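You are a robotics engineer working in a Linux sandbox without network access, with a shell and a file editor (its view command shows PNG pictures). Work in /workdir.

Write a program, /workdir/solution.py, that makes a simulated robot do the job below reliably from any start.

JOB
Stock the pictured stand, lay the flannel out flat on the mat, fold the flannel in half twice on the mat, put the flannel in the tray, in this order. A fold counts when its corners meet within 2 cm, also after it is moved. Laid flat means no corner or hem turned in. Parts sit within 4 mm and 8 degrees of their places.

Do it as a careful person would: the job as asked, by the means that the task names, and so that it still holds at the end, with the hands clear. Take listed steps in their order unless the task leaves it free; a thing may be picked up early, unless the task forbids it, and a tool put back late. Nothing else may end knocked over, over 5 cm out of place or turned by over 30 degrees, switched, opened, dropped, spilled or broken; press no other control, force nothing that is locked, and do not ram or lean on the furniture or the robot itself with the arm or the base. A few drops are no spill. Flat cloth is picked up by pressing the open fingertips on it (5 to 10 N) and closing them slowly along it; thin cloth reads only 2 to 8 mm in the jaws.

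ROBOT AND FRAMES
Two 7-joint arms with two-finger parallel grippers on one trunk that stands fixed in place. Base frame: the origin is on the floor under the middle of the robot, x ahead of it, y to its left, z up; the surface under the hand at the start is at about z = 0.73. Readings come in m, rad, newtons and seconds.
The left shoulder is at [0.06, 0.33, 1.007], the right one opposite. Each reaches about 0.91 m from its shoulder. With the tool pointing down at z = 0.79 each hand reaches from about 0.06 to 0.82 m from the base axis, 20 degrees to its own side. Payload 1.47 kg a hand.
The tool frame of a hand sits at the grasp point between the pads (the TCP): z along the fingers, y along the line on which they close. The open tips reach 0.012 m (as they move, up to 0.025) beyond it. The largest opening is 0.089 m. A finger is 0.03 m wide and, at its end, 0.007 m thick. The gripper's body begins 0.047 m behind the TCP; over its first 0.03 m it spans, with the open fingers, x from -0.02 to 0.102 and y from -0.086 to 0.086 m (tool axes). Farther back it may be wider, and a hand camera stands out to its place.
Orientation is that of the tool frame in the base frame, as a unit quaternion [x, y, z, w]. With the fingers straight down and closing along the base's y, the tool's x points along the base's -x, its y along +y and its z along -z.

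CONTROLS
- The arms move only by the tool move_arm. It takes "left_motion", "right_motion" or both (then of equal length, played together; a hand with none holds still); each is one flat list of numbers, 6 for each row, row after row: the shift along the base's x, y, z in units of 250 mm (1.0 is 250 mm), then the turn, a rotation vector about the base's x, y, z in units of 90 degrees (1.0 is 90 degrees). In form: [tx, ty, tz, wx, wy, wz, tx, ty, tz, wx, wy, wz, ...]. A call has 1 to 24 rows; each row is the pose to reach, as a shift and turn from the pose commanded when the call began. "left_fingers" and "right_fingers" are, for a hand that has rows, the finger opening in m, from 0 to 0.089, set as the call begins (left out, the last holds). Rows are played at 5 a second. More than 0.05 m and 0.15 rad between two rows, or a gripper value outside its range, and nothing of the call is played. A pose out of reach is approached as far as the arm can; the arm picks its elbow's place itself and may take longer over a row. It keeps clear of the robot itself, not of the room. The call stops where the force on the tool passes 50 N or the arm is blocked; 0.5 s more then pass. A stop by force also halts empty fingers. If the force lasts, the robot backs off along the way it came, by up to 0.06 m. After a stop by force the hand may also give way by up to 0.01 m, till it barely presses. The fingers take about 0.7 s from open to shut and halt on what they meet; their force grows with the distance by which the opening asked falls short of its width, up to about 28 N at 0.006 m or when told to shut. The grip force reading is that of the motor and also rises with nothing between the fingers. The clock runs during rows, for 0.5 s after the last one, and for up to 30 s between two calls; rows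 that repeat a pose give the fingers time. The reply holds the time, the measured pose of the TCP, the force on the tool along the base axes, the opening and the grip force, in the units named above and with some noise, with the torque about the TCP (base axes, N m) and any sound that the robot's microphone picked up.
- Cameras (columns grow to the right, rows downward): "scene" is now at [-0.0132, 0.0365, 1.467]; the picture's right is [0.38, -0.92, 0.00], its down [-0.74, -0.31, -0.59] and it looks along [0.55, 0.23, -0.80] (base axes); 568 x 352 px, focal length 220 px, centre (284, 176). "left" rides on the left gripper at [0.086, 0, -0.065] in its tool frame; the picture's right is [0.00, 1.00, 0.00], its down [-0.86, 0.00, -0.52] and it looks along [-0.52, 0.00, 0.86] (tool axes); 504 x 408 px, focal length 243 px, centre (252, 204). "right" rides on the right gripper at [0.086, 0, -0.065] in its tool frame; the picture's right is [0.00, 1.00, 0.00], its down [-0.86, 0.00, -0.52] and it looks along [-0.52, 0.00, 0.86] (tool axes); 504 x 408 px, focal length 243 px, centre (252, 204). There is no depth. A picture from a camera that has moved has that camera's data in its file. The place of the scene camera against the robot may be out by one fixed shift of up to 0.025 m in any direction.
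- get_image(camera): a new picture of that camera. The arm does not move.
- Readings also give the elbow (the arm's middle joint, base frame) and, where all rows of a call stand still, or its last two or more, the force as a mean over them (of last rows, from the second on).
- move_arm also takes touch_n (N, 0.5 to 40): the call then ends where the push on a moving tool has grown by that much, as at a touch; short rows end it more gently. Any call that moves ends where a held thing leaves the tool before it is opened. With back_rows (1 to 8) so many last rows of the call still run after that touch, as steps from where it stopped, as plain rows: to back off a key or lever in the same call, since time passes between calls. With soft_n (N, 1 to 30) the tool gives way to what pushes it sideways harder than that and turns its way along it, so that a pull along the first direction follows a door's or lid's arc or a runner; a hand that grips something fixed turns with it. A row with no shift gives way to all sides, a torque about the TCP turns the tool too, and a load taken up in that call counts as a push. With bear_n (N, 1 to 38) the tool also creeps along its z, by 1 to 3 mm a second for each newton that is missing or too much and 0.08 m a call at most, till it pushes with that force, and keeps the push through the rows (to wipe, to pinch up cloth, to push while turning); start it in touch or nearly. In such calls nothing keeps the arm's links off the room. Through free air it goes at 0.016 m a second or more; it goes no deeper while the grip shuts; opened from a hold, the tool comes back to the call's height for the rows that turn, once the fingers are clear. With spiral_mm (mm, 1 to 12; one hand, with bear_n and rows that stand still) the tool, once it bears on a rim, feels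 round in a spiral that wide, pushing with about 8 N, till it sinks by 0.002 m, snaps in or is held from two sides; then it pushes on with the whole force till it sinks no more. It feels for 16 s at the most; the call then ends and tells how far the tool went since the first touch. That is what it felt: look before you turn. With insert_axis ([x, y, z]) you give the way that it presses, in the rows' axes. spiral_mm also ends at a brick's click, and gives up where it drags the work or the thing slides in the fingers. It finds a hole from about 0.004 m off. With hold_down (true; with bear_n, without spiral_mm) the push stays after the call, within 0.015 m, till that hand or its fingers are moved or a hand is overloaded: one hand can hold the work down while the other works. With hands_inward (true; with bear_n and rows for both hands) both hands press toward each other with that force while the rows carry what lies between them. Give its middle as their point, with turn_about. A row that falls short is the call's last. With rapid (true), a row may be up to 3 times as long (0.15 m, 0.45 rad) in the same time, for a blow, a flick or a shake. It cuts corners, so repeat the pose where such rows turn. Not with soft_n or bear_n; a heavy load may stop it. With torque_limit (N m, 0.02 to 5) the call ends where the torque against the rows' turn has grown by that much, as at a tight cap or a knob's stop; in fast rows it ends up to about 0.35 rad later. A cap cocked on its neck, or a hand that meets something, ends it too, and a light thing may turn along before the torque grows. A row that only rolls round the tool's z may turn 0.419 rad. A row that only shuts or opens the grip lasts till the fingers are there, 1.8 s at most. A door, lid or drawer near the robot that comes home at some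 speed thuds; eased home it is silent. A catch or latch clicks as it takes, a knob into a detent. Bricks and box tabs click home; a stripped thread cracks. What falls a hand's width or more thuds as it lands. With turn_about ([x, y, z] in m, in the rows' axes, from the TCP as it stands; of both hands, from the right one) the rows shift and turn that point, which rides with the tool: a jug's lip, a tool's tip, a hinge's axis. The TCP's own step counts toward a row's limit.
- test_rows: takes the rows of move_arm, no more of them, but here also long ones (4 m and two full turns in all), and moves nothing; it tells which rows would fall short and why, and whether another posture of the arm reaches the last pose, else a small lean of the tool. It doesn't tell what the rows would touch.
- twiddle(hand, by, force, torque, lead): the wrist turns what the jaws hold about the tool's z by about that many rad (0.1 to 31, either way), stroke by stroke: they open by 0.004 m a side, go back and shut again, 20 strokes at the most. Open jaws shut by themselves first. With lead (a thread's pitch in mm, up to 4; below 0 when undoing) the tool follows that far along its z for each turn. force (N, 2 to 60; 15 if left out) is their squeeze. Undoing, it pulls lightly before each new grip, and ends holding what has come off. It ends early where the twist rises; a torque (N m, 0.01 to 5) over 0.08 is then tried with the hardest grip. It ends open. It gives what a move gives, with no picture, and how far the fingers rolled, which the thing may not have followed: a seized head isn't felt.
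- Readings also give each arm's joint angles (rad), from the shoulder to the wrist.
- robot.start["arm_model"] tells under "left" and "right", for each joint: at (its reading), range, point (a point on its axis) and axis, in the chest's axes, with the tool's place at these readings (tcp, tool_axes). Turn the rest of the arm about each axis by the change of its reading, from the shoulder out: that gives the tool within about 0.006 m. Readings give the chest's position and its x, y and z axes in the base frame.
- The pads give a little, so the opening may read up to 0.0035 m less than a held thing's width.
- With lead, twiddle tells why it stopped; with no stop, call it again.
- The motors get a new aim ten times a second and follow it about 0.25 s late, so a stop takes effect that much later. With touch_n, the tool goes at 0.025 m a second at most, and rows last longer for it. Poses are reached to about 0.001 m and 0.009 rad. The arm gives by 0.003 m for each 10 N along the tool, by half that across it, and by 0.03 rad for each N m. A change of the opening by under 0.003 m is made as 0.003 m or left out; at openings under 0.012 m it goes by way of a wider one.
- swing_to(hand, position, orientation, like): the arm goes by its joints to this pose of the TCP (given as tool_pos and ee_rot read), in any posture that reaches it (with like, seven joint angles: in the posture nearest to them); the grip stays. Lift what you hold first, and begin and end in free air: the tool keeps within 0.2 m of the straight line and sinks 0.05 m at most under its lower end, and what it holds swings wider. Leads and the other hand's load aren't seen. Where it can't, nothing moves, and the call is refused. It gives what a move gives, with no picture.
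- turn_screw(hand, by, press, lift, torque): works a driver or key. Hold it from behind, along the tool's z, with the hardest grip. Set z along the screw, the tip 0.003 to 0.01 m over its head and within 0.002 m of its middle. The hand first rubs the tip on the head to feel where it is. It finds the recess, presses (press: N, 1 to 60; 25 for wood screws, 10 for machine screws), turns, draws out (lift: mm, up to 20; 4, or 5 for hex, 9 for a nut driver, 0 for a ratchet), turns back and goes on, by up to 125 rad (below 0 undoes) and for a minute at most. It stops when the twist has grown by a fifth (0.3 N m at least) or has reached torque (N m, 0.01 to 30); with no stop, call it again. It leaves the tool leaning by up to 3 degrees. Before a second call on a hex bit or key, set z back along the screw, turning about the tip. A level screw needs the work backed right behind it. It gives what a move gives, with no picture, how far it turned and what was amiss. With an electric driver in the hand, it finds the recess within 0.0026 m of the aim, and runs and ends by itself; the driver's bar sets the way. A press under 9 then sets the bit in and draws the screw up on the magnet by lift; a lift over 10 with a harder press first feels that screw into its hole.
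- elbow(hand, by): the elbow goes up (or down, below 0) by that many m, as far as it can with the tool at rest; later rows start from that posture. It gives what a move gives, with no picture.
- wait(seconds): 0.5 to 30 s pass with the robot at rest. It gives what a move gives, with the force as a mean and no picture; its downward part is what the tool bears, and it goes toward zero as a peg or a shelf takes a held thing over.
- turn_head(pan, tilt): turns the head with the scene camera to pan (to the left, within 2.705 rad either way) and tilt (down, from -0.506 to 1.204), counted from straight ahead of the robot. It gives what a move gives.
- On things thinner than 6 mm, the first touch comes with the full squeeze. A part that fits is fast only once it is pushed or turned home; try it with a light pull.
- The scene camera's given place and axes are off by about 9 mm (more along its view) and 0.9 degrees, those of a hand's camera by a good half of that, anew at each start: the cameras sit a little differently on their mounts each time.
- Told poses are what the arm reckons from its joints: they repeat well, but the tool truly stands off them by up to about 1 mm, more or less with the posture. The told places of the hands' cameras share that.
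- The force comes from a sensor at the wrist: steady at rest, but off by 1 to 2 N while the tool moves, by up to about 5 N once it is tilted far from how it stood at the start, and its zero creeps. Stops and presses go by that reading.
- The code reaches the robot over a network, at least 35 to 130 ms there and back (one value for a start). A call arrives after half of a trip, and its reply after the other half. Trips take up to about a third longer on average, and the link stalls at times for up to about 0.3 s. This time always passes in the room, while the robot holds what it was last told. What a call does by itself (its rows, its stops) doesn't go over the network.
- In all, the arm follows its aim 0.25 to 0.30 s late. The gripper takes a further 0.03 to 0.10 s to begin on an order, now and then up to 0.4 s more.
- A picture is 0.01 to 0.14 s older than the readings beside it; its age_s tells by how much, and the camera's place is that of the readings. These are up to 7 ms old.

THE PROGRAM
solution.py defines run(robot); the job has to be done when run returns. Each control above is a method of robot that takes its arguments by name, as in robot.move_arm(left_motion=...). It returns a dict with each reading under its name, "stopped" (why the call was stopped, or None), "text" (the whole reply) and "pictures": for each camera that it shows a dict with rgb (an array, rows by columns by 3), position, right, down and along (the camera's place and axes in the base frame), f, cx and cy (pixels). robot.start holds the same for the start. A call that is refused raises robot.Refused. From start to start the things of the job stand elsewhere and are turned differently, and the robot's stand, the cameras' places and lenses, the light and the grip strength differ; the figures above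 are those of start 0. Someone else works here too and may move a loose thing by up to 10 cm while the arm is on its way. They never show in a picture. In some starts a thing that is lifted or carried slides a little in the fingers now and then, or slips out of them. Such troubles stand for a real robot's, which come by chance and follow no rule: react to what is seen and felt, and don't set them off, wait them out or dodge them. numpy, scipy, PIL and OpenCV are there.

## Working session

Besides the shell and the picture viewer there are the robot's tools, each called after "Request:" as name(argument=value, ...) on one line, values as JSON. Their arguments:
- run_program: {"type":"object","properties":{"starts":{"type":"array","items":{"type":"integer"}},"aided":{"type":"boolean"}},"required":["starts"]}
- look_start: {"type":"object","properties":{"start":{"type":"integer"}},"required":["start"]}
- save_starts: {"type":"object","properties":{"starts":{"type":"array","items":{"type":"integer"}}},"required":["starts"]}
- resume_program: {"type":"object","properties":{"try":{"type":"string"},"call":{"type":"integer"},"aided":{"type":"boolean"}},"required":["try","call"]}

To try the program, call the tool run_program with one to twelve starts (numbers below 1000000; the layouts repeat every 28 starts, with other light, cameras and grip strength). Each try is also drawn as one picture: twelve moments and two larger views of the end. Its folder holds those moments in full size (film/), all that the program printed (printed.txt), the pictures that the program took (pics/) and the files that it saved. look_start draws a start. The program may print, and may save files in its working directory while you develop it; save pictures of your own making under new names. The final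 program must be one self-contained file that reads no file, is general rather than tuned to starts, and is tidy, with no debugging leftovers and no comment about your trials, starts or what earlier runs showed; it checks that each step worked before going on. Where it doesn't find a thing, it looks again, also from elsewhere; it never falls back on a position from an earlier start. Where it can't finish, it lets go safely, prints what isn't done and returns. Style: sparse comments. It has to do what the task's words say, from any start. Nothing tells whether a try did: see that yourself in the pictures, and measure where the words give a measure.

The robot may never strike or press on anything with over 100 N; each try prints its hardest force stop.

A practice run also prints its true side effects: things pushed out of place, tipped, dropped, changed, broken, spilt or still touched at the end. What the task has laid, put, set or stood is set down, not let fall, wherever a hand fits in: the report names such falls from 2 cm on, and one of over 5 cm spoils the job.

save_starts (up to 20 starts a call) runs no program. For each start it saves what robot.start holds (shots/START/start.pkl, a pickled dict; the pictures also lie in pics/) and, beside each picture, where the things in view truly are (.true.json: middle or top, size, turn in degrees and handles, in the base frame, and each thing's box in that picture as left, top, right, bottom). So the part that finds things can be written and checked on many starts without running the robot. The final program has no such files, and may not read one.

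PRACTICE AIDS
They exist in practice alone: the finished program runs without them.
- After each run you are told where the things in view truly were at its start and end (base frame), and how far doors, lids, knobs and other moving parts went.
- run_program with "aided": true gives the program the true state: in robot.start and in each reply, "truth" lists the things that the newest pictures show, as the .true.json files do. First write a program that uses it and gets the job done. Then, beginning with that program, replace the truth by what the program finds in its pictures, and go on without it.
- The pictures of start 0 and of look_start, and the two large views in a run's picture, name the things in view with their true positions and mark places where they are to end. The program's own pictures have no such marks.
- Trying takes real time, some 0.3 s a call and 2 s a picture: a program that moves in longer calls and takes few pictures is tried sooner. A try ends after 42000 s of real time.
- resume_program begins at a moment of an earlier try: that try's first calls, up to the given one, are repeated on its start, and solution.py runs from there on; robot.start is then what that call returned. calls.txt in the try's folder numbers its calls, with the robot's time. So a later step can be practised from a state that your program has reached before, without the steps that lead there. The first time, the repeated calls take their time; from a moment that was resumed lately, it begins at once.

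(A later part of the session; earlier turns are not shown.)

```bash
cd /workdir; cat src/50_cloth.py
```

```text
# ---------------------------------------------------------------- handling the flannel

# depth: how far in from a hem or crease the cloth is held. overlap: how far in from its side. gap, gathered: the openings
# between which the pressed fingers gather a ridge. drift: how far the hand moves inward meanwhile, so that the outer finger
# sweeps an edge up. tilt: sets both fingertips down. press: the push. rise: how far the hand lifts off before it shuts.
# top: the cloth's height.
Bite = namedtuple("Bite", "depth overlap gap gathered drift tilt press rise top")
HEM = Bite(0.034, 0.012, 0.044, 0.012, 0.016, 0.02, 6, 0, 0.002)
SHEET = Bite(0.018, 0.012, 0.036, 0.012, 0, 0, 6, 0, 0.002)
CREASE = Bite(0.018, 0.012, 0.052, 0.026, 0, 0, 8, 0.0075, 0.004)
LAYERS = Bite(0.018, 0.017, 0.042, 0.028, 0, 0, 6, 0.009, 0.004)
PACKET = Bite(0.036, 0.012, 0.048, 0.012, 0.018, 0.04, 7, 0, 0.007)
LEANS = sorted(grid(np.linspace(-0.7, 0.7, 15), np.linspace(-0.4, 0.4, 9)), key=lambda lean: lean ** 2 @ [1, 3])
Stop = namedtuple("Stop", "place height yaw")
Spot = namedtuple("Spot", "middle way run_up")


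class Pinch(namedtuple("Pinch", "hand mark offset yaw inward bite cost")):
    """A pinch beside a mark, which is a point of the flannel's outline."""

    @staticmethod
    def across(hand, mark, along, inward, bite, flip):
        offset = inward * (bite.depth - bite.gap / 2) * (bite.drift > 0) + along * bite.overlap
        yaw = wrap(angle_of(along) + flip, azimuth(hand, mark + offset) - PI)
        return Pinch(hand, mark, offset, yaw, inward, bite, 0.3 * (flip != 0))

    @property
    def held(self):
        return self.mark + self.offset + self.inward * self.bite.drift

    def with_bite(self, **changes):
        return self._replace(bite=self.bite._replace(**changes))

    def pose(self, z):
        return Pose.by_point(vec(self.mark + self.offset, z), self.yaw, self.inward * self.bite.tilt)


def abreast(middle, facing, span):
    """The places of the two hands side by side."""
    return {hand: middle + side * span / 2 * left_of(heading(facing)) for hand, side in zip(HANDS, (1, -1))}


def trailing(length, run_up, floor=0.0):
    """How far short of their last place, and how high, the hands pass as they lay down cloth that hangs by length.
    The lower hem touches down at a glancing angle, so that it is dragged out straight and not turned under."""
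    return [(length + run_up, length + 0.04), (length + run_up, length + 0.006), (length - 0.025, length - 0.019),
            (0.03, floor + 0.035), (0.012, floor + 0.016), (0, floor + 0.008)]


class Hands:
    """Pinches, carries and lets go of cloth."""

    def __init__(self, bench):
        self.bench, self.rig = bench, bench.rig
        self.holding, self.missed = {}, []

    # ---- planning

    def lack(self, hand, pose, gap):
        """By how much reach and room fall short at a pose, in m."""
        elbow_room = norm((pose.point([0, 0, -0.25]) - SHOULDER[hand])[:2]) - 0.225
        slacks = [reach_slack(hand, pose) - 0.012, elbow_room, 0.05 * (wrist_slack(hand, pose) - 0.15),
                  self.bench.hand_room(pose, gap, 0, floor=TABLE - 0.005)]
        return -sum(min(0, slack) for slack in slacks)

    def strain(self, pinch):
        """How awkward a pinch is; one like a pinch that has missed counts as more so."""
        lack = self.lack(pinch.hand, pinch.pose(self.bench.support(pinch.held) + 0.005), pinch.bite.gap)
        misses = sum(norm(pinch.held - other.held) < 0.03 and abs(wrap(pinch.yaw - other.yaw, 0, PI)) < 0.3 for other in self.missed)
        return pinch.cost + 0.6 * misses + (np.inf if lack > 0.008 else 100 * lack)

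    def posture(self, hand, stop, way):
        """The most upright pose for a stop, leaning along the way rather than aside, with its cost."""
        best = (np.inf, None)
        for ahead, aside in LEANS:
            cost = ahead ** 2 + 3 * aside ** 2
            if cost > best[0]:
                break
            height = TABLE + stop.height + 0.017 * (abs(ahead) + abs(aside))
            pose = Pose.by_point(vec(stop.place, height), stop.yaw, ahead * way + aside * left_of(way))
            best = min(best, (cost + 200 * self.lack(hand, pose, 0.028), pose), key=lambda option: option[0])
        crossed = max(0, -stop.place[1] * np.sign(SHOULDER[hand][1]) - 0.3)
        return best[0] + 8 * crossed, best[1]

    def routes(self, stops, way):
        """The hands' poses for their stops, and how awkward they are at the worst."""
        postures = {hand: [self.posture(hand, stop, way) for stop in stops[hand]] for hand in stops}
        routes = {hand: [pose for _, pose in postures[hand]] for hand in stops}
        crowding = max(max(0, 0.012 - apart(a, b)) for a, b in zip(*routes.values())) if len(routes) > 1 else 0
        return routes, sum(max(cost for cost, _ in postures[hand]) for hand in stops) + 1000 * crowding

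    def best_pair(self, options, stops_of, way, limit):
        """The easiest pair of pinches, of each hand's options, with which the stops can be reached; with its cost."""
        rated = [[(self.strain(pinch), pinch) for pinch in options[hand]] for hand in HANDS]
        best = (limit, None)
        for (first, left), (second, right) in sorted(itertools.product(*rated), key=lambda pair: pair[0][0] + pair[1][0])[:12]:
            if first + second >= best[0]:
                break
            pair = {"left": left, "right": right}
            best = min(best, (first + second + self.routes(stops_of(pair), way)[1], pair), key=lambda option: option[0])
        return best

    # ---- handling

    def holds(self):
        """Whether each hand that had cloth still has it."""
        kept = {hand: pinch for hand, pinch in self.holding.items() if self.rig.gap(hand) > 0.0007}
        whole, self.holding = len(kept) == len(self.holding), kept
        return whole

    def tips(self, hand):
        return self.rig.pose(hand).point([0, 0, tip_reach(0)])

    def hover(self, pinch):
        arrived = self.bench.travel(pinch.hand, pinch.pose(self.bench.support(pinch.held) + 0.06), fingers=pinch.bite.gap)
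        if arrived:
            self.rig.raise_elbow(pinch.hand)
        else:
            self.missed.append(pinch)
        return arrived

    def press(self, pinches):
        """Sets the open fingertips on the cloth. Returns whether they bear on it."""
        rig, force = self.rig, max(pinch.bite.press for pinch in pinches)
        rig.move({pinch.hand: [pinch.pose(self.bench.support(pinch.held) + pinch.bite.top + 0.003)] for pinch in pinches}, step=0.012, rest=1)
        return self.bear([pinch.hand for pinch in pinches], force)

    def bear(self, hands, force):
        return any(self.rig.stay(hands, 7, bear_n=force) and all(self.rig.force(hand)[2] > 0.4 * force for hand in hands) for _ in range(3))

    def tilt_down(self, pinch):
        """Tilts a hand that presses on a heap of cloth till its outer finger touches the ground beside it."""
        rig, hand, gap = self.rig, pinch.hand, pinch.bite.gap
        for _ in range(2):
            ends = rig.pose(hand).point(grid([0], (-gap / 2 - 0.003, gap / 2 + 0.003), [tip_reach(gap)]))
            aloft = ends[:, 2].min() - self.bench.support(pinch.held)
            dbg("  aloft", hand, round(aloft * 1000, 1))
            if aloft > 0.001:
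                pinch = pinch.with_bite(tilt=pinch.bite.tilt + min(0.15, (aloft + 0.0005) / (gap + 0.006)))
                rig.go(hand, pinch.pose(self.tips(hand)[2]), rest=1)
                self.bear([hand], pinch.bite.press)
            else:
                break

    def close(self, pinches, bearing):
        """Closes the pressed fingers step by step and lifts a little. Returns whether each hand has caught cloth."""
        rig, bite, hands = self.rig, pinches[0].bite, [pinch.hand for pinch in pinches]
        if bearing:
            steps = round((bite.gap - bite.gathered) / 0.008)
            for opening in np.linspace(bite.gap, bite.gathered, steps + 1)[1:]:
                rig.move({pinch.hand: [rig.aim[pinch.hand].moved(vec(pinch.inward * bite.drift / steps, 0))] for pinch in pinches},
                         fingers=opening, bear_n=bite.press)
            if bite.rise:
                rig.move({hand: [rig.aim[hand].moved(bite.rise * UP)] for hand in hands}, rest=1)
            rig.stay(hands, 1, fingers=0)
            dbg("  shut", [rig.gap(hand) for hand in hands])
            dbg_look(self, "shut", hands)
        rig.move({pinch.hand: [Pose.by_point(self.tips(pinch.hand) + 0.02 * UP, pinch.yaw)] for pinch in pinches}, step=0.008, rest=1)
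        dbg("pinch", bearing, hands, [rig.gap(hand) for hand in hands])
        empty = [pinch for pinch in pinches if not bearing or rig.gap(pinch.hand) < 0.0015]
        self.holding.update((pinch.hand, pinch) for pinch in pinches if bearing and rig.gap(pinch.hand) >= 0.0015)
        self.missed += empty
        if empty:
            rig.stay([pinch.hand for pinch in empty], 3, fingers=bite.gap)
        return not empty

    def take_tip(self, pinch):
        """Goes over a tip of the flannel, follows it if it has shifted and pinches it. Returns whether the hand holds it."""
        for _ in range(4):
            if self.strain(pinch) == np.inf or not self.hover(pinch):
                break
            into = unit(pinch.held - pinch.mark)
            near = Outline(self.rig.look(pinch.hand), pinch.mark, 0.24, self.bench.support(pinch.held) - TABLE + pinch.bite.top)
            tip = near.tip_near(pinch.mark, into)
            dbg("near", pinch.hand, None if tip is None else (tip - pinch.mark) * 1000, corner_truth(pinch.mark if tip is None else tip))
            if tip is not None and self.strain(pinch._replace(mark=tip)) < np.inf:
                pinch = pinch._replace(mark=tip)
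            if near.covers(pinch.mark + pinch.offset):
                bearing = self.press([pinch])
                if bearing and pinch.bite.drift and not near.covers(pinch.mark + pinch.offset - pinch.inward * pinch.bite.gap / 2):
                    self.tilt_down(pinch)
                if self.close([pinch], bearing):
                    return True
                pinch = pinch._replace(offset=pinch.offset + 0.007 * into)
            elif near.found:
                pinch = pinch._replace(mark=near.outermost(pinch.mark, -into))
            else:
                break
        self.missed.append(pinch)
        return False

    def take_sheet(self, pinches):
        """Pinches with the hovering hands at once; one that comes up empty tries again with a wider bite."""
        for wider in (0, 0.008, 0.02):
            pinches = [pinch for pinch in pinches if pinch.hand not in self.holding]
            trying = [pinch.with_bite(gap=pinch.bite.gap + wider) for pinch in pinches]
            if wider:
                self.rig.stay([pinch.hand for pinch in trying], 2, fingers=trying[0].bite.gap)
            if self.close(trying, self.press(trying)):
                return True
        return False

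    def take_layers(self, crease, hems):
        """Pinches two layers at their open hems. Lifting their crease first raises one arch in both."""
        rig = self.rig
        for height, gap in ((0.032, hems.bite.gap), (0.05, 0.034), (0.04, 0.04)):
            rig.go(crease.hand, Pose.by_point(vec(crease.held, TABLE + height), crease.yaw), step=0.008, rest=2)
            pinch = hems.with_bite(gap=gap)
            if self.holding.pop(hems.hand, None):
                rig.stay(hems.hand, 4, fingers=gap)
            if self.close([pinch], self.press([pinch])) and 0.0034 < rig.gap(hems.hand) < 0.007:
                return self.holds()
        return False

    def take_both(self, pair, outline):
        """Pinches with both hands, if the flannel still lies as outlined. Returns whether both hold it."""
        self.bench.park("left")
        if not (self.hover(pair["right"]) and self.hover(pair["left"]) and outline.unmoved([self.rig.look(hand) for hand in HANDS])):
            return False
        if pair["right"].bite is LAYERS:
            return self.take_sheet([pair["left"]]) and self.take_layers(pair["left"], pair["right"])
        return self.take_sheet(pair.values())

    def carry(self, stops, way, step, rest=0, **options):
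        """Takes the held cloth through stops. Returns whether all went well."""
        done = self.rig.move(self.routes(stops, way)[0], step=step, rest=rest, **options)
        if not done and self.rig.bumped():
            self.bench.bumps += 1
        return self.holds() and (done or "touch_n" in options)

    def release(self, way, sweep=0.0):
        """Opens the hands and lifts them; with a sweep, the rear fingers first stroke the pinched hem flat."""
        rig, hands = self.rig, sorted(self.holding)
        ends = {hand: Stop(self.tips(hand)[:2], self.tips(hand)[2] - TABLE, rig.aim[hand].yaw) for hand in hands}
        middle = np.mean([end.place for end in ends.values()], 0)
        rig.stay(hands, 2, fingers=0.028)
        self.holding = {}
        strokes = [([(0.005, 0), (0.5 * sweep, -0.004), (sweep, -0.004)], 0.006)] * (sweep > 0)
        for path, step in strokes + [([(sweep + 0.004, 0.012), (sweep + 0.012, 0.05)], 0.014)]:
            self.carry({hand: [Stop(end.place + way * ahead + 0.16 * min(ahead, sweep) * unit(end.place - middle), end.height + up, end.yaw)
                               for ahead, up in path] for hand, end in ends.items()}, way, step, rest=1)

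    def let_go(self):
        """Sets down whatever cloth the hands still hold; what hangs from them is trailed over the mat toward the robot."""
        self.holds()
        for hand in set(HANDS) - set(self.holding):
            if self.holding:
                self.rig.go(hand, self.rig.aim[hand].moved(0.03 * UP), fingers=0.03)
                self.bench.park(hand)
        if self.holding:
            pinches, mat = dict(self.holding), self.bench[MAT].p
            middle = np.mean([self.tips(hand) for hand in pinches], 0)
            way, end, up = -unit(sum(pinch.inward for pinch in pinches.values())), middle[:2], middle[2] - TABLE
            if up > 0.08:
                way, end = vec(-1, 0), vec(mat[0] - 0.13, np.clip(middle[1], mat[1] - 0.05, mat[1] + 0.03))
            path = [(min(up, 0.3) - 0.02, up)] * (up > 0.08) + [(0, self.bench.support(end) - TABLE + 0.012)]
            self.carry({hand: [Stop(self.tips(hand)[:2] + end - middle[:2] - short * way, height, self.rig.aim[hand].yaw)
                               for short, height in path] for hand in pinches}, way, 0.025, rest=1)
            self.holding = pinches
            self.release(way, 0.03)


class Folder(Hands):
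    """Spreads the flannel, folds it twice and lays it in the tray."""
    HANDY = vec(0.38, 0.16)
    MOST_STEPS = 30

    def __init__(self, bench):
        super().__init__(bench)
        self.place, self.laid_edge = bench[MAT].p[:2], []
        self.passes, self.repeats, self.smoothed = 0, 0, False

    def look(self, height=0.42, top=HEM.top):
< truncated lines 275-315 >
...re = max(rolled, rises(twist, 0.2, 0.8))
            offset = (1 - share) * flat.offset + share * 0.022 * unit(tip.ways[1] + tip.ways[-1])
            yield flat._replace(offset=offset, cost=0.1 * (flip != 0) + 1.2 * abs(twist)).with_bite(drift=HEM.drift * (share < 0.5))

    @staticmethod
    def laying(pair, spot, span):
        """The stops that trail the hanging flannel onto the mat, from its far side toward the robot."""
        facing, length = angle_of(-spot.way), SIDE - HEM.depth
        turn = wrap(facing + PI / 2 - angle_of(pair["left"].mark - pair["right"].mark))
        path = [(length - 0.07, length + 0.04)] + trailing(length, spot.run_up)
        return {hand: [Stop(abreast(spot.middle - (short + SIDE / 2 - length) * spot.way, facing, span)[hand], up,
                            wrap(facing + PI / 2, pinch.yaw + turn, PI)) for short, up in path] for hand, pinch in pair.items()}

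    def lifting(self, pair, spot, span):
        """The stops that lift the held hem from where the hands are and turn it across the spot."""
        tips, stops = {hand: self.tips(hand)[:2] for hand in HANDS}, {hand: [] for hand in HANDS}
        across, middle = tips["left"] - tips["right"], (tips["left"] + tips["right"]) / 2
        top = {hand: laying[0] for hand, laying in self.laying(pair, spot, span).items()}
        goal, turn = (top["left"].place + top["right"].place) / 2, wrap(angle_of(spot.way) - PI / 2 - angle_of(across))
        for share, rise in ((0, 0.2), (0.15, 0.45), (0.4, 0.7), (0.7, 0.9), (1, 1)):
            places = abreast(middle + share * (goal - middle), angle_of(-spot.way) - (1 - share) * turn, span + (1 - rise) * (norm(across) - span))
            for hand in HANDS:
                stops[hand].append(Stop(places[hand], top[hand].height * rise, pair[hand].yaw + share * (top[hand].yaw - pair[hand].yaw)))
        return stops

    def choose(self, outline, spot):
        """The best pinches at the two ends of a hem, in the order in which to make them; None if no hem can be taken."""
        def stops_of(pair):
            return {hand: stops[2::4] for hand, stops in self.laying(pair, spot, SIDE - 2 * HEM.overlap).items()}

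        def just_laid(*tips):
            return all(any(norm(tip.p - end) < 0.045 for end in self.laid_edge) for tip in tips)

        # Taking the edge just laid again only helps a flannel that is nearly open.
        again = np.interp(outline.area / SIDE ** 2, (0.84, 0.88, 0.94, 0.98), (3, -1, -1, 0)) + 1.5 * self.repeats
        hems = sorted(((cost + again * just_laid(a, b), a, b) for cost, a, b in outline.hems()), key=lambda hem: hem[0])
        best = (hems[0][0] + 4 if hems else 0, None, False)
        for (cost, a, b), (first, second) in itertools.product(hems, (HANDS, HANDS[::-1])):
            turn = abs(wrap(angle_of(spot.way) - PI / 2 - angle_of(a.p - b.p if first == "left" else b.p - a.p)))
            cost += 0.3 * turn
            if cost < best[0] and turn < 1.9:
                options = {first: list(self.pinches(first, a, 1)), second: list(self.pinches(second, b, -1))}
                strain, pair = self.best_pair(options, stops_of, -spot.way, best[0] - cost)
                if pair:
                    best = (cost + strain, [pair[first], pair[second]][::1 if a.angle < b.angle else -1], just_laid(a, b))
        dbg("choose %.2f" % best[0], best[1] and [(p.hand, p.mark, round(p.yaw, 2), p.bite.drift > 0, corner_truth(p.mark)) for p in best[1]])
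        self.repeats = (self.repeats + 1) * best[2]
        return best[1]

    def take_hem(self, first, second):
        """Pinches one tip, draws it aside if the other hand needs the room, and pinches the other."""
        self.bench.park(second.hand)
        if not self.take_tip(first):
            return False
        away = unit(first.mark - second.mark)
        for shift in np.arange(0, 0.13, 0.02):
            stop = Stop(self.holding[first.hand].held + away * shift, 0.02 + 0.012 * (shift > 0), first.yaw)
            pose = self.posture(first.hand, stop, away)[1]
            if min(apart(pose, second.pose(TABLE + up)) for up in (0, 0.06)) > 0.025:
                break
        if shift > 0 and not self.carry({first.hand: [stop]}, away, 0.02, rest=1):
            return False
        return self.take_tip(second) and len(self.holding) == 2

    def lay(self, pair, spot):
        """Lifts the held hem, draws it taut and lays the flannel on the spot."""
        way, widest = -spot.way, SIDE - 2 * HEM.overlap + 0.008
        span = min(norm(self.tips("left") - self.tips("right")), widest - 0.015)
        while span < 0.25 and self.routes(self.lifting(pair, spot, span), way)[1] > 2:
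            span += 0.02
        if not self.carry(self.lifting(pair, spot, span), way, 0.035, rest=2):
            return
        if not self.carry({hand: stops[:1] for hand, stops in self.laying(pair, spot, widest).items()}, way, 0.003, touch_n=4):
            return
        dbg("stretched", span, norm(self.tips("left") - self.tips("right")), self.rig.gap("left"), self.rig.gap("right"))
        laying = self.laying(pair, spot, norm(self.tips("left") - self.tips("right")) - 0.005)
        if not self.carry({hand: stops[:3] for hand, stops in laying.items()}, way, 0.025, rest=3):
            return
        dbg_look(self, "hang")
        if self.carry({hand: stops[3:] for hand, stops in laying.items()}, way, 0.026, rest=2):
            self.place, self.laid_edge, self.missed = spot.middle, [self.tips(hand)[:2] + 0.02 * spot.way for hand in HANDS], []
            self.release(spot.way, HEM.depth + 0.026)

    def draw(self, outline):
        """Draws a tip of the flannel out, and toward the place where both hands reach well."""
        shift, mat, options = (self.HANDY + self.bench[MAT].p[:2]) / 2 - outline.middle, self.bench[MAT].p[:2], []
        for tip, hand, side in itertools.product(outline.tips, HANDS, (1, -1)):
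            outward = unit(tip.p - outline.middle)
            goal = np.clip(tip.p + shift + 0.05 * outward, mat - 0.17, mat + 0.17)
            for pinch in self.pinches(hand, tip, side):
                stop = Stop(goal, 0.03, wrap(pinch.yaw, azimuth(hand, goal) - PI))
                if abs(stop.yaw - pinch.yaw) < 1:
                    options.append((self.strain(pinch) + tip.angle - 15 * outward @ (goal - tip.p), pinch, stop))
        options = [(cost + self.posture(pinch.hand, stop, pinch.inward)[0], pinch, stop)
                   for cost, pinch, stop in sorted(options, key=lambda option: option[0])[:12] if cost < np.inf]
        if not options:
            raise Trouble("the flannel lies where no hand can pinch it")
        _, pinch, stop = min(options, key=lambda option: option[0])
        dbg("draw", pinch.hand, pinch.mark, stop.place, corner_truth(pinch.mark))
        self.bench.park(other_hand(pinch.hand))
        if self.take_tip(pinch) and self.carry({pinch.hand: [stop]}, pinch.inward, 0.015, rest=1):
            self.place = (outline.middle + stop.place) / 2

    def smooth(self, outline):
        """Strokes each corner outward with the shut fingertips, just clear of the cloth, so that none stays curled up."""
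        strokes = {hand: [] for hand in HANDS}
        for corner in outline.box:
            way, options = unit(corner - outline.middle), []
            for hand, flip in itertools.product(HANDS, (-PI / 2, PI / 2)):
                yaw = wrap(angle_of(way) + flip, azimuth(hand, corner) - PI)
                route, cost = self.routes({hand: [Stop(corner + way * ahead, self.bench.support(corner - 0.02 * way) - TABLE + up, yaw)
                                                  for ahead, up in ((-0.06, 0.04), (-0.055, 0.005), (-0.035, 0.0035), (0.004, 0.0035), (0.008, 0.04))]}, way)
                options.append((cost + 0.05 * abs(yaw + PI / 2) + 0.5 * norm(corner - SHOULDER[hand][:2]), hand, route[hand]))
            cost, hand, route = min(options, key=lambda option: option[0])
            dbg("stroke", hand, round(cost, 2), corner_truth(corner), round(route[2].yaw, 2), route[3].lean)
            strokes[hand] += [route] if cost < 4 else []
        for hand in HANDS:
            if strokes[hand]:
                self.bench.park(other_hand(hand))
            for route in strokes[hand]:
                if self.bench.travel(hand, route[0], fingers=0):
                    self.rig.go(hand, route[1], step=0.012, rest=1)
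                    self.rig.go(hand, *route[2:], step=0.008, rest=1)

    def spread(self, outline):
        """One step toward a flat flannel: a hem is taken and laid afresh or, once it lies open, the corners are smoothed."""
        self.smoothed = not self.smoothed and outline.unevenness() < 0.028 and self.is_on_mat(outline)
        if self.smoothed:
            self.smooth(outline)
            return
        spot = self.spot(PI, SIDE, SIDE, 0.08)
        dbg("spot", spot.middle - self.bench[MAT].p[:2], spot)
        self.passes += 1
        pinches = self.choose(outline, spot)
        if pinches is None:
            self.draw(outline)
        elif self.take_hem(*pinches):
            self.lay({pinch.hand: pinch for pinch in pinches}, spot)

    def is_on_mat(self, outline):
        return self.bench[MAT].inset(outline.corners).min() > -0.012

    def is_flat(self, outline):
        return self.smoothed and outline.unevenness() < 0.011 + 0.0006 * min(self.passes, 8) and self.is_on_mat(outline)

    # ---- folding and stowing

    def moving(self, pair, spot):
        """The stops that lift the flannel by a crease till it hangs, and trail it down on a spot."""
        left, right = (pair[hand].held for hand in HANDS)
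        turn, length = wrap(angle_of(spot.way) + PI / 2 - angle_of(left - right), 0, PI), SIDE / 2 - SHEET.depth
        end, floor = spot.middle + spot.way * (length - SIDE / 4), self.bench.support(spot.middle) - TABLE + pair["left"].bite.top / 2
        path = [((left + right) / 2, length + 0.04, 0)]
        path += [(end - spot.way * short, up, turn) for short, up in trailing(length, spot.run_up, floor)]
        span = norm(left - right) * (1.01 if pair["right"].bite.rise else 0.99)
        return {hand: [Stop(abreast(place, angle_of(left - right) - PI / 2 + twist, span)[hand], up, pinch.yaw + twist)
                       for place, up, twist in path] for hand, pinch in pair.items()}

    def take_up(self, outline, marks, bites, spot):
        """Lifts the flannel by the line between two marks and brings it to where it starts to trail. Returns whether it did."""
        along = unit(marks[1] - marks[0])
        options = {hand: [Pinch.across(hand, mark, side * along, left_of(along), bite, flip) for flip in (0, PI)]
                   for hand, mark, bite, side in zip(HANDS, marks, bites, (1, -1))}
        cost, pair = self.best_pair(options, lambda pair: self.moving(pair, spot), spot.way, 12)
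        dbg("plan", round(cost, 2), spot, pair and [(p.mark, round(p.yaw, 2)) for p in pair.values()])
        if not (pair and self.take_both(pair, outline)):
            return False
        self.place = spot.middle
        return self.carry({hand: stops[:2] for hand, stops in self.moving(pair, spot).items()}, spot.way, 0.022, rest=1)

    def lay_down(self, spot):
        dbg_look(self, "high")
        stops = self.moving(self.holding, spot)
        if (self.carry({hand: stops[hand][1:3] for hand in HANDS}, spot.way, 0.02, rest=2)
                and self.carry({hand: stops[hand][3:] for hand in HANDS}, spot.way, 0.024, rest=1)):
            dbg_look(self, "down")
            self.place, self.laid_edge = spot.middle, [self.tips(hand)[:2] + 0.02 * spot.way for hand in HANDS]
            self.release(spot.way)

    def fold(self, outline, ends, bites, spot):
        """Folds the flannel along the line between two ends: its halves hang together and are laid down as one."""
        if self.take_up(outline, [outline.nearest(*ends), outline.nearest(*ends[::-1])], bites, spot):
            self.lay_down(spot)

    def first_fold(self, outline):
        """Leaves a strip with its crease on the left."""
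        near_left, near_right, far_right, far_left = outline.corners
        self.fold(outline, [(far_left + far_right) / 2, (near_left + near_right) / 2], (SHEET, SHEET), self.spot(PI / 2, SIDE / 2, SIDE, 0.11))

    def second_fold(self, outline):
        """Leaves a packet with its new crease toward the robot."""
        near_left, near_right, far_right, far_left = outline.box
        self.fold(outline, [(near_left + far_left) / 2, (near_right + far_right) / 2], (CREASE, LAYERS), self.spot(PI, SIDE / 2, SIDE / 2, 0.11))

    def stow(self, outline):
        """Carries the packet by its second crease and draws it into the tray over the far rim."""
        def spot_in(tray):
            return Spot(tray.p[:2], -heading(tray_heading(tray)), 0.08)

        tray = Clearer(self.bench).find_tray()
        if self.take_up(outline, outline.box[:2], (PACKET, PACKET), spot_in(tray)):
            seen = find_level(TRAY, [self.rig.look(hand) for hand in HANDS], tray.p, np.arange(0, PI / 2, 0.04))
            dbg("tray from above", seen.score, against_truth(seen))
            if seen.score > 0.3 and 0.008 < norm(seen.p - tray.p) < 0.13:
                tray = self.bench.note(seen)
            self.lay_down(spot_in(tray))

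    def is_stowed(self, outline):
        tray = fit(self.bench[TRAY], [outline.view], (8, 6, 4, 3, 2), LEVEL)
        dbg("tray at last", tray.score, against_truth(tray), tray.inset(outline.points).min())
        return outline.is_folded(SIDE / 2, SIDE / 2) and tray.score > 0.3 and tray.inset(outline.points).min() > 0.003

    def run(self):
        """Does one step at a time and looks; a flannel that has come undone is laid out afresh."""
        steps = [(self.spread, self.is_flat, 0.42, HEM.top, "lay the flannel out flat"),
                 (self.first_fold, lambda outline: outline.is_folded(SIDE / 2, SIDE), 0.35, CREASE.top, "fold the flannel once"),
                 (self.second_fold, lambda outline: outline.is_folded(SIDE / 2, SIDE / 2), 0.28, PACKET.top, "fold the flannel again"),
                 (self.stow, self.is_stowed, 0.3, PACKET.top, "put the flannel in the tray")]
        self.bench.lowest = TABLE + 0.13
        Clearer(self.bench).run()
        done, stalls, outline = 0, 0, self.look()
        for _ in range(self.MOST_STEPS):
            step, _, height, top, name = steps[done]
            step(outline)
            self.let_go()
            outline = self.look(height, top)
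            if steps[done][1](outline):
                done, stalls = done + 1, 0
            elif done and stalls < 2 and (steps[done - 1][1](outline) or done == 1 and outline.unevenness() < 0.016):
                stalls += 1
            elif done:
                done, self.smoothed = 0, False
            dbg("STEP", name, "->", done, "t=%.0f" % self.rig.now["t"])
            if done == len(steps):
                return
        raise Trouble("it could not " + steps[done][4])
```

```bash
cd /workdir; sed -n 272,318p src/50_cloth.py; cat src/40_outline.py src/45_room.py
```

```text
        self.passes, self.repeats, self.smoothed = 0, 0, False

    def look(self, height=0.42, top=HEM.top):
        """The whole outline from above; where it is cut off or missing, the hand looks again from elsewhere."""
        bench, place = self.bench, self.place
        hand = "left" if place[1] > 0.03 else "right"
        bench.park(other_hand(hand))
        bench.unwind(hand)
        for attempt, shift in enumerate([(0, 0), (0, 0), (0.05, -0.15), (-0.1, 0.15), (0.1, 0.1), (-0.1, -0.1)]):
            view = bench.view_of(hand, place, height + 0.02 * attempt, -PI / 2, 0.12)
            outline = Outline(view, place, 0.9, bench.support(place) - TABLE + top)
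            if outline.whole and (norm(outline.middle - place) < 0.07 or attempt > 1):
                self.place = outline.middle
                dbg("outline %.3f uneven %.1f" % (outline.area / SIDE ** 2, 1000 * outline.unevenness()), outline.size, cloth_truth())
                return outline
            place, height = outline.middle if outline.found else bench[MAT].p[:2] + shift, 0.42
        raise Trouble("the flannel was not found")

    def spot(self, toward, length, width, run_up):
        """A handy place on the mat for a rectangle that is laid along a heading, clear of other things and with room for the run-up."""
        bench, options = self.bench, []
        rim = np.array([vec(place * [length, width] / 2, 0.008) for place in grid(*[np.linspace(-1, 1, 11)] * 2) if np.abs(place).max() > 0.99])
        touchdown = grid([-length / 2 - run_up], np.linspace(-width, width, 11) / 2, [0])
        leeway = MAT.size[:2] / 2 - turned(toward).apply(rim).max(0)[:2]
        for x, y, turn in grid(np.linspace(-leeway[0], leeway[0], 17), np.linspace(-leeway[1], leeway[1], 23), (-0.1, -0.05, 0, 0.05, 0.1)):
            middle = bench[MAT].p + [x, y, 0]
            points, line = (turned(toward + turn).apply(part) + middle for part in (rim, touchdown))
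            rooms = vec(bench[MAT].inset(points).min() + 0.006, -bench[TRAY].inset(points).max() - 0.02, 0.003 - bench[BOARD].inset(points).max(),
                        bench[STAND].distance(points).min(), bench[LEAFLET].distance(points).min() - 0.04)
            short = max(0, bench[TRAY].inset(line).max() + 0.005, bench[LEAFLET].inset(line).max() + 0.005)
            handiness = 2 * np.abs(middle[:2] - self.HANDY).sum() + 0.5 * abs(turn) + 10 * max(0, middle[1] - 0.3)
            options.append((np.exp(-rooms / 0.012).sum() + handiness + 6 * short, Spot(middle[:2], heading(toward + turn), max(0.03, run_up - short))))
        return min(options, key=lambda option: option[0])[1]

    # ---- laying it out flat

    @staticmethod
    def pinches(hand, tip, side):
        """Ways of pinching a tip: a flat one across the hem that leaves it on that side, a rolled one across its point."""
        rolled = 1 - rises(tip.angle, 0.9, 1.3)
        for twist, flip in grid((0, 0.4, -0.4, 0.8, 1.2), (0, PI)):
            along = heading(angle_of(tip.ways[side]) + side * (rolled * tip.angle / 2 + twist))
            flat = Pinch.across(hand, tip.p, along, side * left_of(along), HEM, flip)
            share = max(rolled, rises(twist, 0.2, 0.8))
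            offset = (1 - share) * flat.offset + share * 0.022 * unit(tip.ways[1] + tip.ways[-1])
            yield flat._replace(offset=offset, cost=0.1 * (flip != 0) + 1.2 * abs(twist)).with_bite(drift=HEM.drift * (share < 0.5))


# ---------------------------------------------------------------- seeing the flannel

Tip = namedtuple("Tip", "p index angle ways")


def purple(view):
    """Above 0 where a pixel has the flannel's colour."""
    _, red, green = view.tones.transpose(2, 0, 1)
    return np.minimum(red - green - 0.4, 3 * np.minimum(-green - 0.1, red + 0.03))


def crossing(first, second):
    """Where the lines through two runs of points cross."""
    normals = [np.linalg.svd(points - points.mean(0))[2][1] for points in (first, second)]
    return np.linalg.lstsq(normals, [normal @ points.mean(0) for normal, points in zip(normals, (first, second))], rcond=None)[0]


class Outline:
    """The flannel's outline on the table as one picture shows it, counter-clockwise."""
    STEP = 0.002

    def __init__(self, view, middle, size, height):
        self.view, self.plan = view, Plan(middle, size, 0.0012, TABLE + height)
        image, seen = self.plan.draw(view, purple(view))
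        labels, count = ndimage.label(ndimage.binary_opening((image > 0) & seen, iterations=1))
        sizes = np.bincount(labels.ravel(), minlength=2)[1:]
        self.mask = ndimage.binary_fill_holes(labels == np.argmax(sizes) + 1)
        self.area, self.tips = self.mask.sum() * self.plan.cell ** 2, []
        self.found = self.whole = self.area > 0.0008
        if self.found:
            self.trace(cv2.distanceTransform(np.pad(seen[1:-1, 1:-1], 1).astype(np.uint8), cv2.DIST_L2, 3) * self.plan.cell)

    def trace(self, margin):
        pixels = max(cv2.findContours(self.mask.astype(np.uint8), cv2.RETR_EXTERNAL, cv2.CHAIN_APPROX_NONE)[0], key=len)[:, 0]
        points = ndimage.gaussian_filter1d(self.plan.place(pixels), 1.0, axis=0, mode="wrap")
        points = points if cv2.contourArea(points.astype(np.float32), True) > 0 else points[::-1]
        run = vec(0, np.cumsum(norm(np.roll(points, -1, 0) - points)))
        self.points = np.column_stack([np.interp(np.arange(0, run[-1], self.STEP), run, vec(column, column[0])) for column in points.T])
        self.inside = self.plan.places[self.mask][::7]
        self.middle = self.inside.mean(0)
        open_view = sample(margin, self.plan.pixel(self.points)[None])[0] > 0.005
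        self.whole = open_view.all()
        ahead, behind = (np.roll(self.points, -k, 0) - self.points for k in (14, -14))
        angles = (angle_of(behind.T) - angle_of(ahead.T)) % (2 * PI)
        sharpest = (angles == ndimage.minimum_filter1d(angles, 15, mode="wrap")) & ndimage.minimum_filter1d(open_view, 15, mode="wrap")
        self.tips = [self.tip_at(index, angles[index]) for index in np.flatnonzero(sharpest & (angles < 2.5))]

    def tip_at(self, index, angle):
        legs = {side: self.points[(index + side * np.arange(3, 18)) % len(self.points)] for side in (1, -1)}
        p, sharp = self.points[index], crossing(*legs.values())
        p = sharp if norm(sharp - p) < 0.005 else p
        return Tip(p, index, angle, {side: unit(leg[6:].mean(0) - p) for side, leg in legs.items()})

    def covers(self, place):
        return sample(self.mask.astype(np.uint8), self.plan.pixel(place)[None, None])[0, 0] > 0

    @cached_property
    def box(self):
        """The corners of the smallest rectangle round the outline: near left, near right, far right, far left."""
        corners = cv2.boxPoints(cv2.minAreaRect(self.points.astype(np.float32))).astype(float)
        corners = corners[np.argsort(angle_of((corners - self.middle).T))]
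        return np.roll(corners, -np.argmax([unit(corners[k] - corners[(k + 1) % 4]) @ heading(1.4) for k in range(4)]), 0)

    @cached_property
    def corners(self):
        return np.array([self.tip_at(np.argmin(norm(self.points - corner)), PI / 2).p for corner in self.box])

    @property
    def size(self):
        """The width and the length of that rectangle, as the robot faces it."""
        return norm(self.box[1:3] - self.box[:2])

    def unevenness(self):
        """By how much the outline falls short of the flat flannel's, in m."""
        sides, diagonals = norm(np.roll(self.corners, -1, 0) - self.corners), norm(self.corners[:2] - self.corners[2:])
        return max(SIDE - sides.min(), 1.414 * SIDE - diagonals.mean(), SIDE - self.area / SIDE)

    def is_folded(self, width, length):
        """Whether it is a rectangle of this size; layers that do not meet make it larger by half as much as they miss."""
        excess = self.size - [width, length] - 0.004
        return (-0.012 < excess).all() and (excess < [0.009, 0.016 if length > width else 0.01]).all() and self.area > 0.9 * self.size.prod()

    def nearest(self, place, toward):
        """Where the line from a place toward another crosses the outline."""
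        way = unit(toward - place)
        return place + way * ((self.points[np.argmin(norm(self.points - place))] - place) @ way)

    def outermost(self, place, way):
        """The point of the outline near a place that sticks out most along a way."""
        offsets = self.points - place
        return self.points[np.argmax(offsets @ way - 8 * norm(offsets) ** 2)]

    def unmoved(self, views):
        """Whether new pictures show each side of the outline where it was."""
        ahead = np.roll(self.points, -4, 0) - np.roll(self.points, 4, 0)
        inward = 0.008 * left_of(ahead.T).T / norm(ahead)[:, None]
        seen, agrees = np.zeros((2, len(ahead)), bool)
        for view in views:
            inner, outer = (view.project(np.insert(self.points + side * inward, 2, self.plan.z, 1)) for side in (1, -1))
            shown = view.shows(inner) & view.shows(outer)
            seen |= shown
            agrees |= shown & (sample(purple(view), inner[None])[0] > 0) & (sample(purple(view), outer[None])[0] < 0)
        sides = [seen & (inward @ unit(a - b) > 0.006) for a, b in zip(self.box, np.roll(self.box, 1, 0))]
        dbg("unmoved", [(side.sum(), agrees[side].sum()) for side in sides])
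        return all(agrees[side].mean() > 0.4 for side in sides if side.sum() > 20)

    def tip_near(self, place, into):
        """The nearest tip from which the cloth lies the way into; None if there is none."""
        tips = [tip for tip in self.tips if norm(tip.p - place) < 0.03 and tip.angle < 2.2 and unit(tip.ways[1] + tip.ways[-1]) @ unit(into) > 0.6]
        return min(tips, key=lambda tip: norm(tip.p - place)).p if tips else None

    def hems(self):
        """Pairs of tips that may be the two ends of a hem, the likeliest first, each with a cost."""
        found, count, spread = [], len(self.points), rises(self.area / SIDE ** 2, 0.35, 0.7)
        for a, b in itertools.permutations(self.tips, 2):
            length = norm(b.p - a.p)
            if (b.index - a.index) % count < 0.55 * count and 0.1 < length < SIDE + 0.02:
                outside = np.mean((self.inside - a.p) @ left_of(unit(b.p - a.p)) < -0.004)
                blunt = sum(2 * rises(tip.angle, 1.7, 2.5) + 0.8 * abs(tip.angle - 0.6 - spread) for tip in (a, b))
                found.append((blunt + 14 * outside + abs(SIDE - length) * (4 + 14 * spread) + 25 * max(0, 0.16 - length), a, b))
        return sorted(found, key=lambda hem: hem[0])


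# ---------------------------------------------------------------- making room on the mat

def footprint(thing):
    return thing.point(grid(np.linspace(-1, 1, 9), np.linspace(-1, 1, 9), [0]) * thing.shape.size / 2)


def shifted(thing, shift, turn):
    return Thing(thing.shape, thing.p + vec(shift, 0), turned(turn) * thing.rot)


def tray_heading(tray):
    """The one of the tray's two ways along which the wrists can lay the flannel in."""
    return wrap(tray.yaw, -0.25, PI / 2)


class Clearer:
    """Slides the tray and the leaflet off the mat, by less than would put them out of place."""
    MOST_SHIFT = 0.042

    def __init__(self, bench):
        self.bench, self.rig = bench, bench.rig

    def find_tray(self):
        bench, place = self.bench, self.bench[TRAY].p
        for attempt in range(4):
            views = [bench.view_of("right", place, 0.33 + 0.03 * attempt, yaw - attempt, 0.15) for yaw in (-1.6, -0.5)[:1 + (attempt > 0)]]
            tray = find_level(TRAY, views, place, np.arange(0, PI / 2, 0.04))
            dbg("tray", tray.score, against_truth(tray))
            if tray.score > 0.4 and norm(tray.p - place) < 0.04:
                return bench.note(tray)
            place = tray.p if tray.score > 0.3 else place
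        return bench[TRAY]

    def find_leaflet(self):
        bench, front = self.bench, self.bench[LEAFLET].point([-0.12, 0, 0])[:2]
        bench.park("right")
        leaflet = find_leaflet([bench.view_of("left", front + [0, y], 0.34, -PI / 2, 0.1) for y in (-0.08, 0.08)])
        dbg("leaflet", leaflet.score, against_truth(leaflet), leaflet.p, leaflet.yaw)
        return bench.note(leaflet)

    def tray_goal(self, tray):
        """Where the tray is least in the way and well turned; None if it is good enough where it is."""
        def cost(place):
            hull = footprint(place)
            crowding = max(0, self.bench[MAT].inset(hull).max()) + max(0, 0.01 - self.bench[LEAFLET].distance(hull).min())
            return crowding + 0.2 * max(0, abs(tray_heading(place) + 0.25) - 0.4)

        goals = [(shifted(tray, (0, -shift), turn), 0.1 * shift + 0.01 * abs(turn))
                 for shift, turn in grid(np.linspace(0, self.MOST_SHIFT, 5), np.linspace(-0.4, 0.4, 17))]
        goal = min(goals, key=lambda option: cost(option[0]) + option[1])[0]
        return goal if cost(goal) < cost(tray) - 0.012 else None

    def slide_tray(self, tray, goal):
        """Takes the tray by its rim and slides it."""
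        rig, bench, options = self.rig, self.bench, []
        for side, flip in grid(np.arange(4) * PI / 2, (-PI / 2, PI / 2)):
            rim = vec(heading(side) * (TRAY.size[0] / 2 - 0.003), -0.001)
            yaw = wrap(tray.yaw + side + flip, azimuth("right", tray.point(rim)) - PI)
            poses = [Pose.by_point(place.point(rim), yaw + wrap(place.yaw - tray.yaw)) for place in (tray, goal)]
            if all(within_reach("right", pose) and bench.hand_room(pose, 0.04, 0, skip=[TRAY]) > 0 for pose in poses):
                options.append((heading(tray.yaw + side) @ [0.3, 1] + 0.1 * abs(yaw - rig.aim["right"].yaw), poses))
        if not options:
            return
        start, end = min(options, key=lambda option: option[0])[1]
        if not bench.travel("right", start.moved(0.04 * UP), fingers=0.035):
            return
        seen = fit(tray, [rig.look("right")], (6, 4, 3, 2), LEVEL)
        dbg("tray again", seen.score, seen.p - tray.p, "goal", goal.p - tray.p, goal.yaw - tray.yaw)
        if seen.score > 0.3 and norm(seen.p - tray.p) < 0.008 and rig.go("right", start, step=0.005, rest=1, touch_n=6):
            rig.stay("right", 2, fingers=0.014)
            rig.stay("right", 2, fingers=0)
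            dbg("tray grip", rig.gap("right"), rig.force("right"))
            if rig.gap("right") > 0.001:
                rig.go("right", end, step=0.004, rest=2, touch_n=15)
            dbg("tray slid", rig.gap("right"), rig.force("right"), rig.pose("right").p - end.p)
            rig.stay("right", 3, fingers=0.03)
        rig.go("right", rig.pose("right").moved(0.05 * UP), step=0.02, rest=1)

    def pusher(self, hand, start, end):
        """Poses before and after a push on the leaflet's front in which only the fingertips touch it."""
        bench, way = self.bench, heading(self.bench[LEAFLET].yaw)
        body = hand_points(0.0, 0.0)[hand_points(0.0, 0.0)[:, 2] < -0.03]
        for lean, turn in sorted(grid((0.2, 0.35, 0.5), np.arange(-1.6, 1.7, 0.4)), key=lambda pair: pair[0] + 0.2 * abs(pair[1])):
            yaw = wrap(angle_of(way) + turn, azimuth(hand, start) - PI)
            tips = vec(way, 0) * (0.015 * abs(np.cos(turn)) + 0.007 * abs(np.sin(turn)))
            before, touching, after = (Pose.by_point(place - tips, yaw, lean * way) for place in (start - vec(0.02 * way, 0), start, end))
            if within_reach(hand, before) and within_reach(hand, after) and bench.room(touching.point(body)) > 0:
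                return before, after
        return None

    def push_leaflet(self):
        """Pushes the leaflet back and square with the fingertips of both hands, low on its front."""
        rig, bench = self.rig, self.bench
        if bench[MAT].inset(footprint(bench[LEAFLET])).max() < 0.003:
            return
        leaflet = self.find_leaflet()
        turn = np.clip(-leaflet.yaw, -0.3, 0.3)
        goal = shifted(leaflet, 0.039 * heading(leaflet.yaw + turn / 2), turn)
        pushes = {hand: self.pusher(hand, *(place.point([-0.0855, side, -0.1025]) for place in (leaflet, goal)))
                  for hand, side in zip(HANDS, (0.13, -0.13))}
        dbg("pushes", [push and (push[0].p, push[0].yaw, push[0].lean) for push in pushes.values()])
        if all(pushes.values()) and all(bench.travel(hand, pushes[hand][0], fingers=0) for hand in HANDS):
            rig.move({hand: [pushes[hand][1]] for hand in HANDS}, step=0.004, rest=1, touch_n=18)
            dbg("pushed", rig.now["stopped"], rig.force("left"), rig.force("right"))
            rig.move({hand: [rig.aim[hand].moved([-0.03, 0, 0.08])] for hand in HANDS}, step=0.02)
            self.find_leaflet()

    def run(self):
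        self.bench.park("left")
        for _ in range(2):
            tray = self.find_tray()
            goal = self.tray_goal(tray)
            if goal is None:
                break
            self.slide_tray(tray, goal)
            after = self.find_tray()
            if norm(after.p - tray.p) > 0.004 or abs(wrap(after.yaw - tray.yaw, 0, PI / 2)) > 0.05:
                break
        self.push_leaflet()
```

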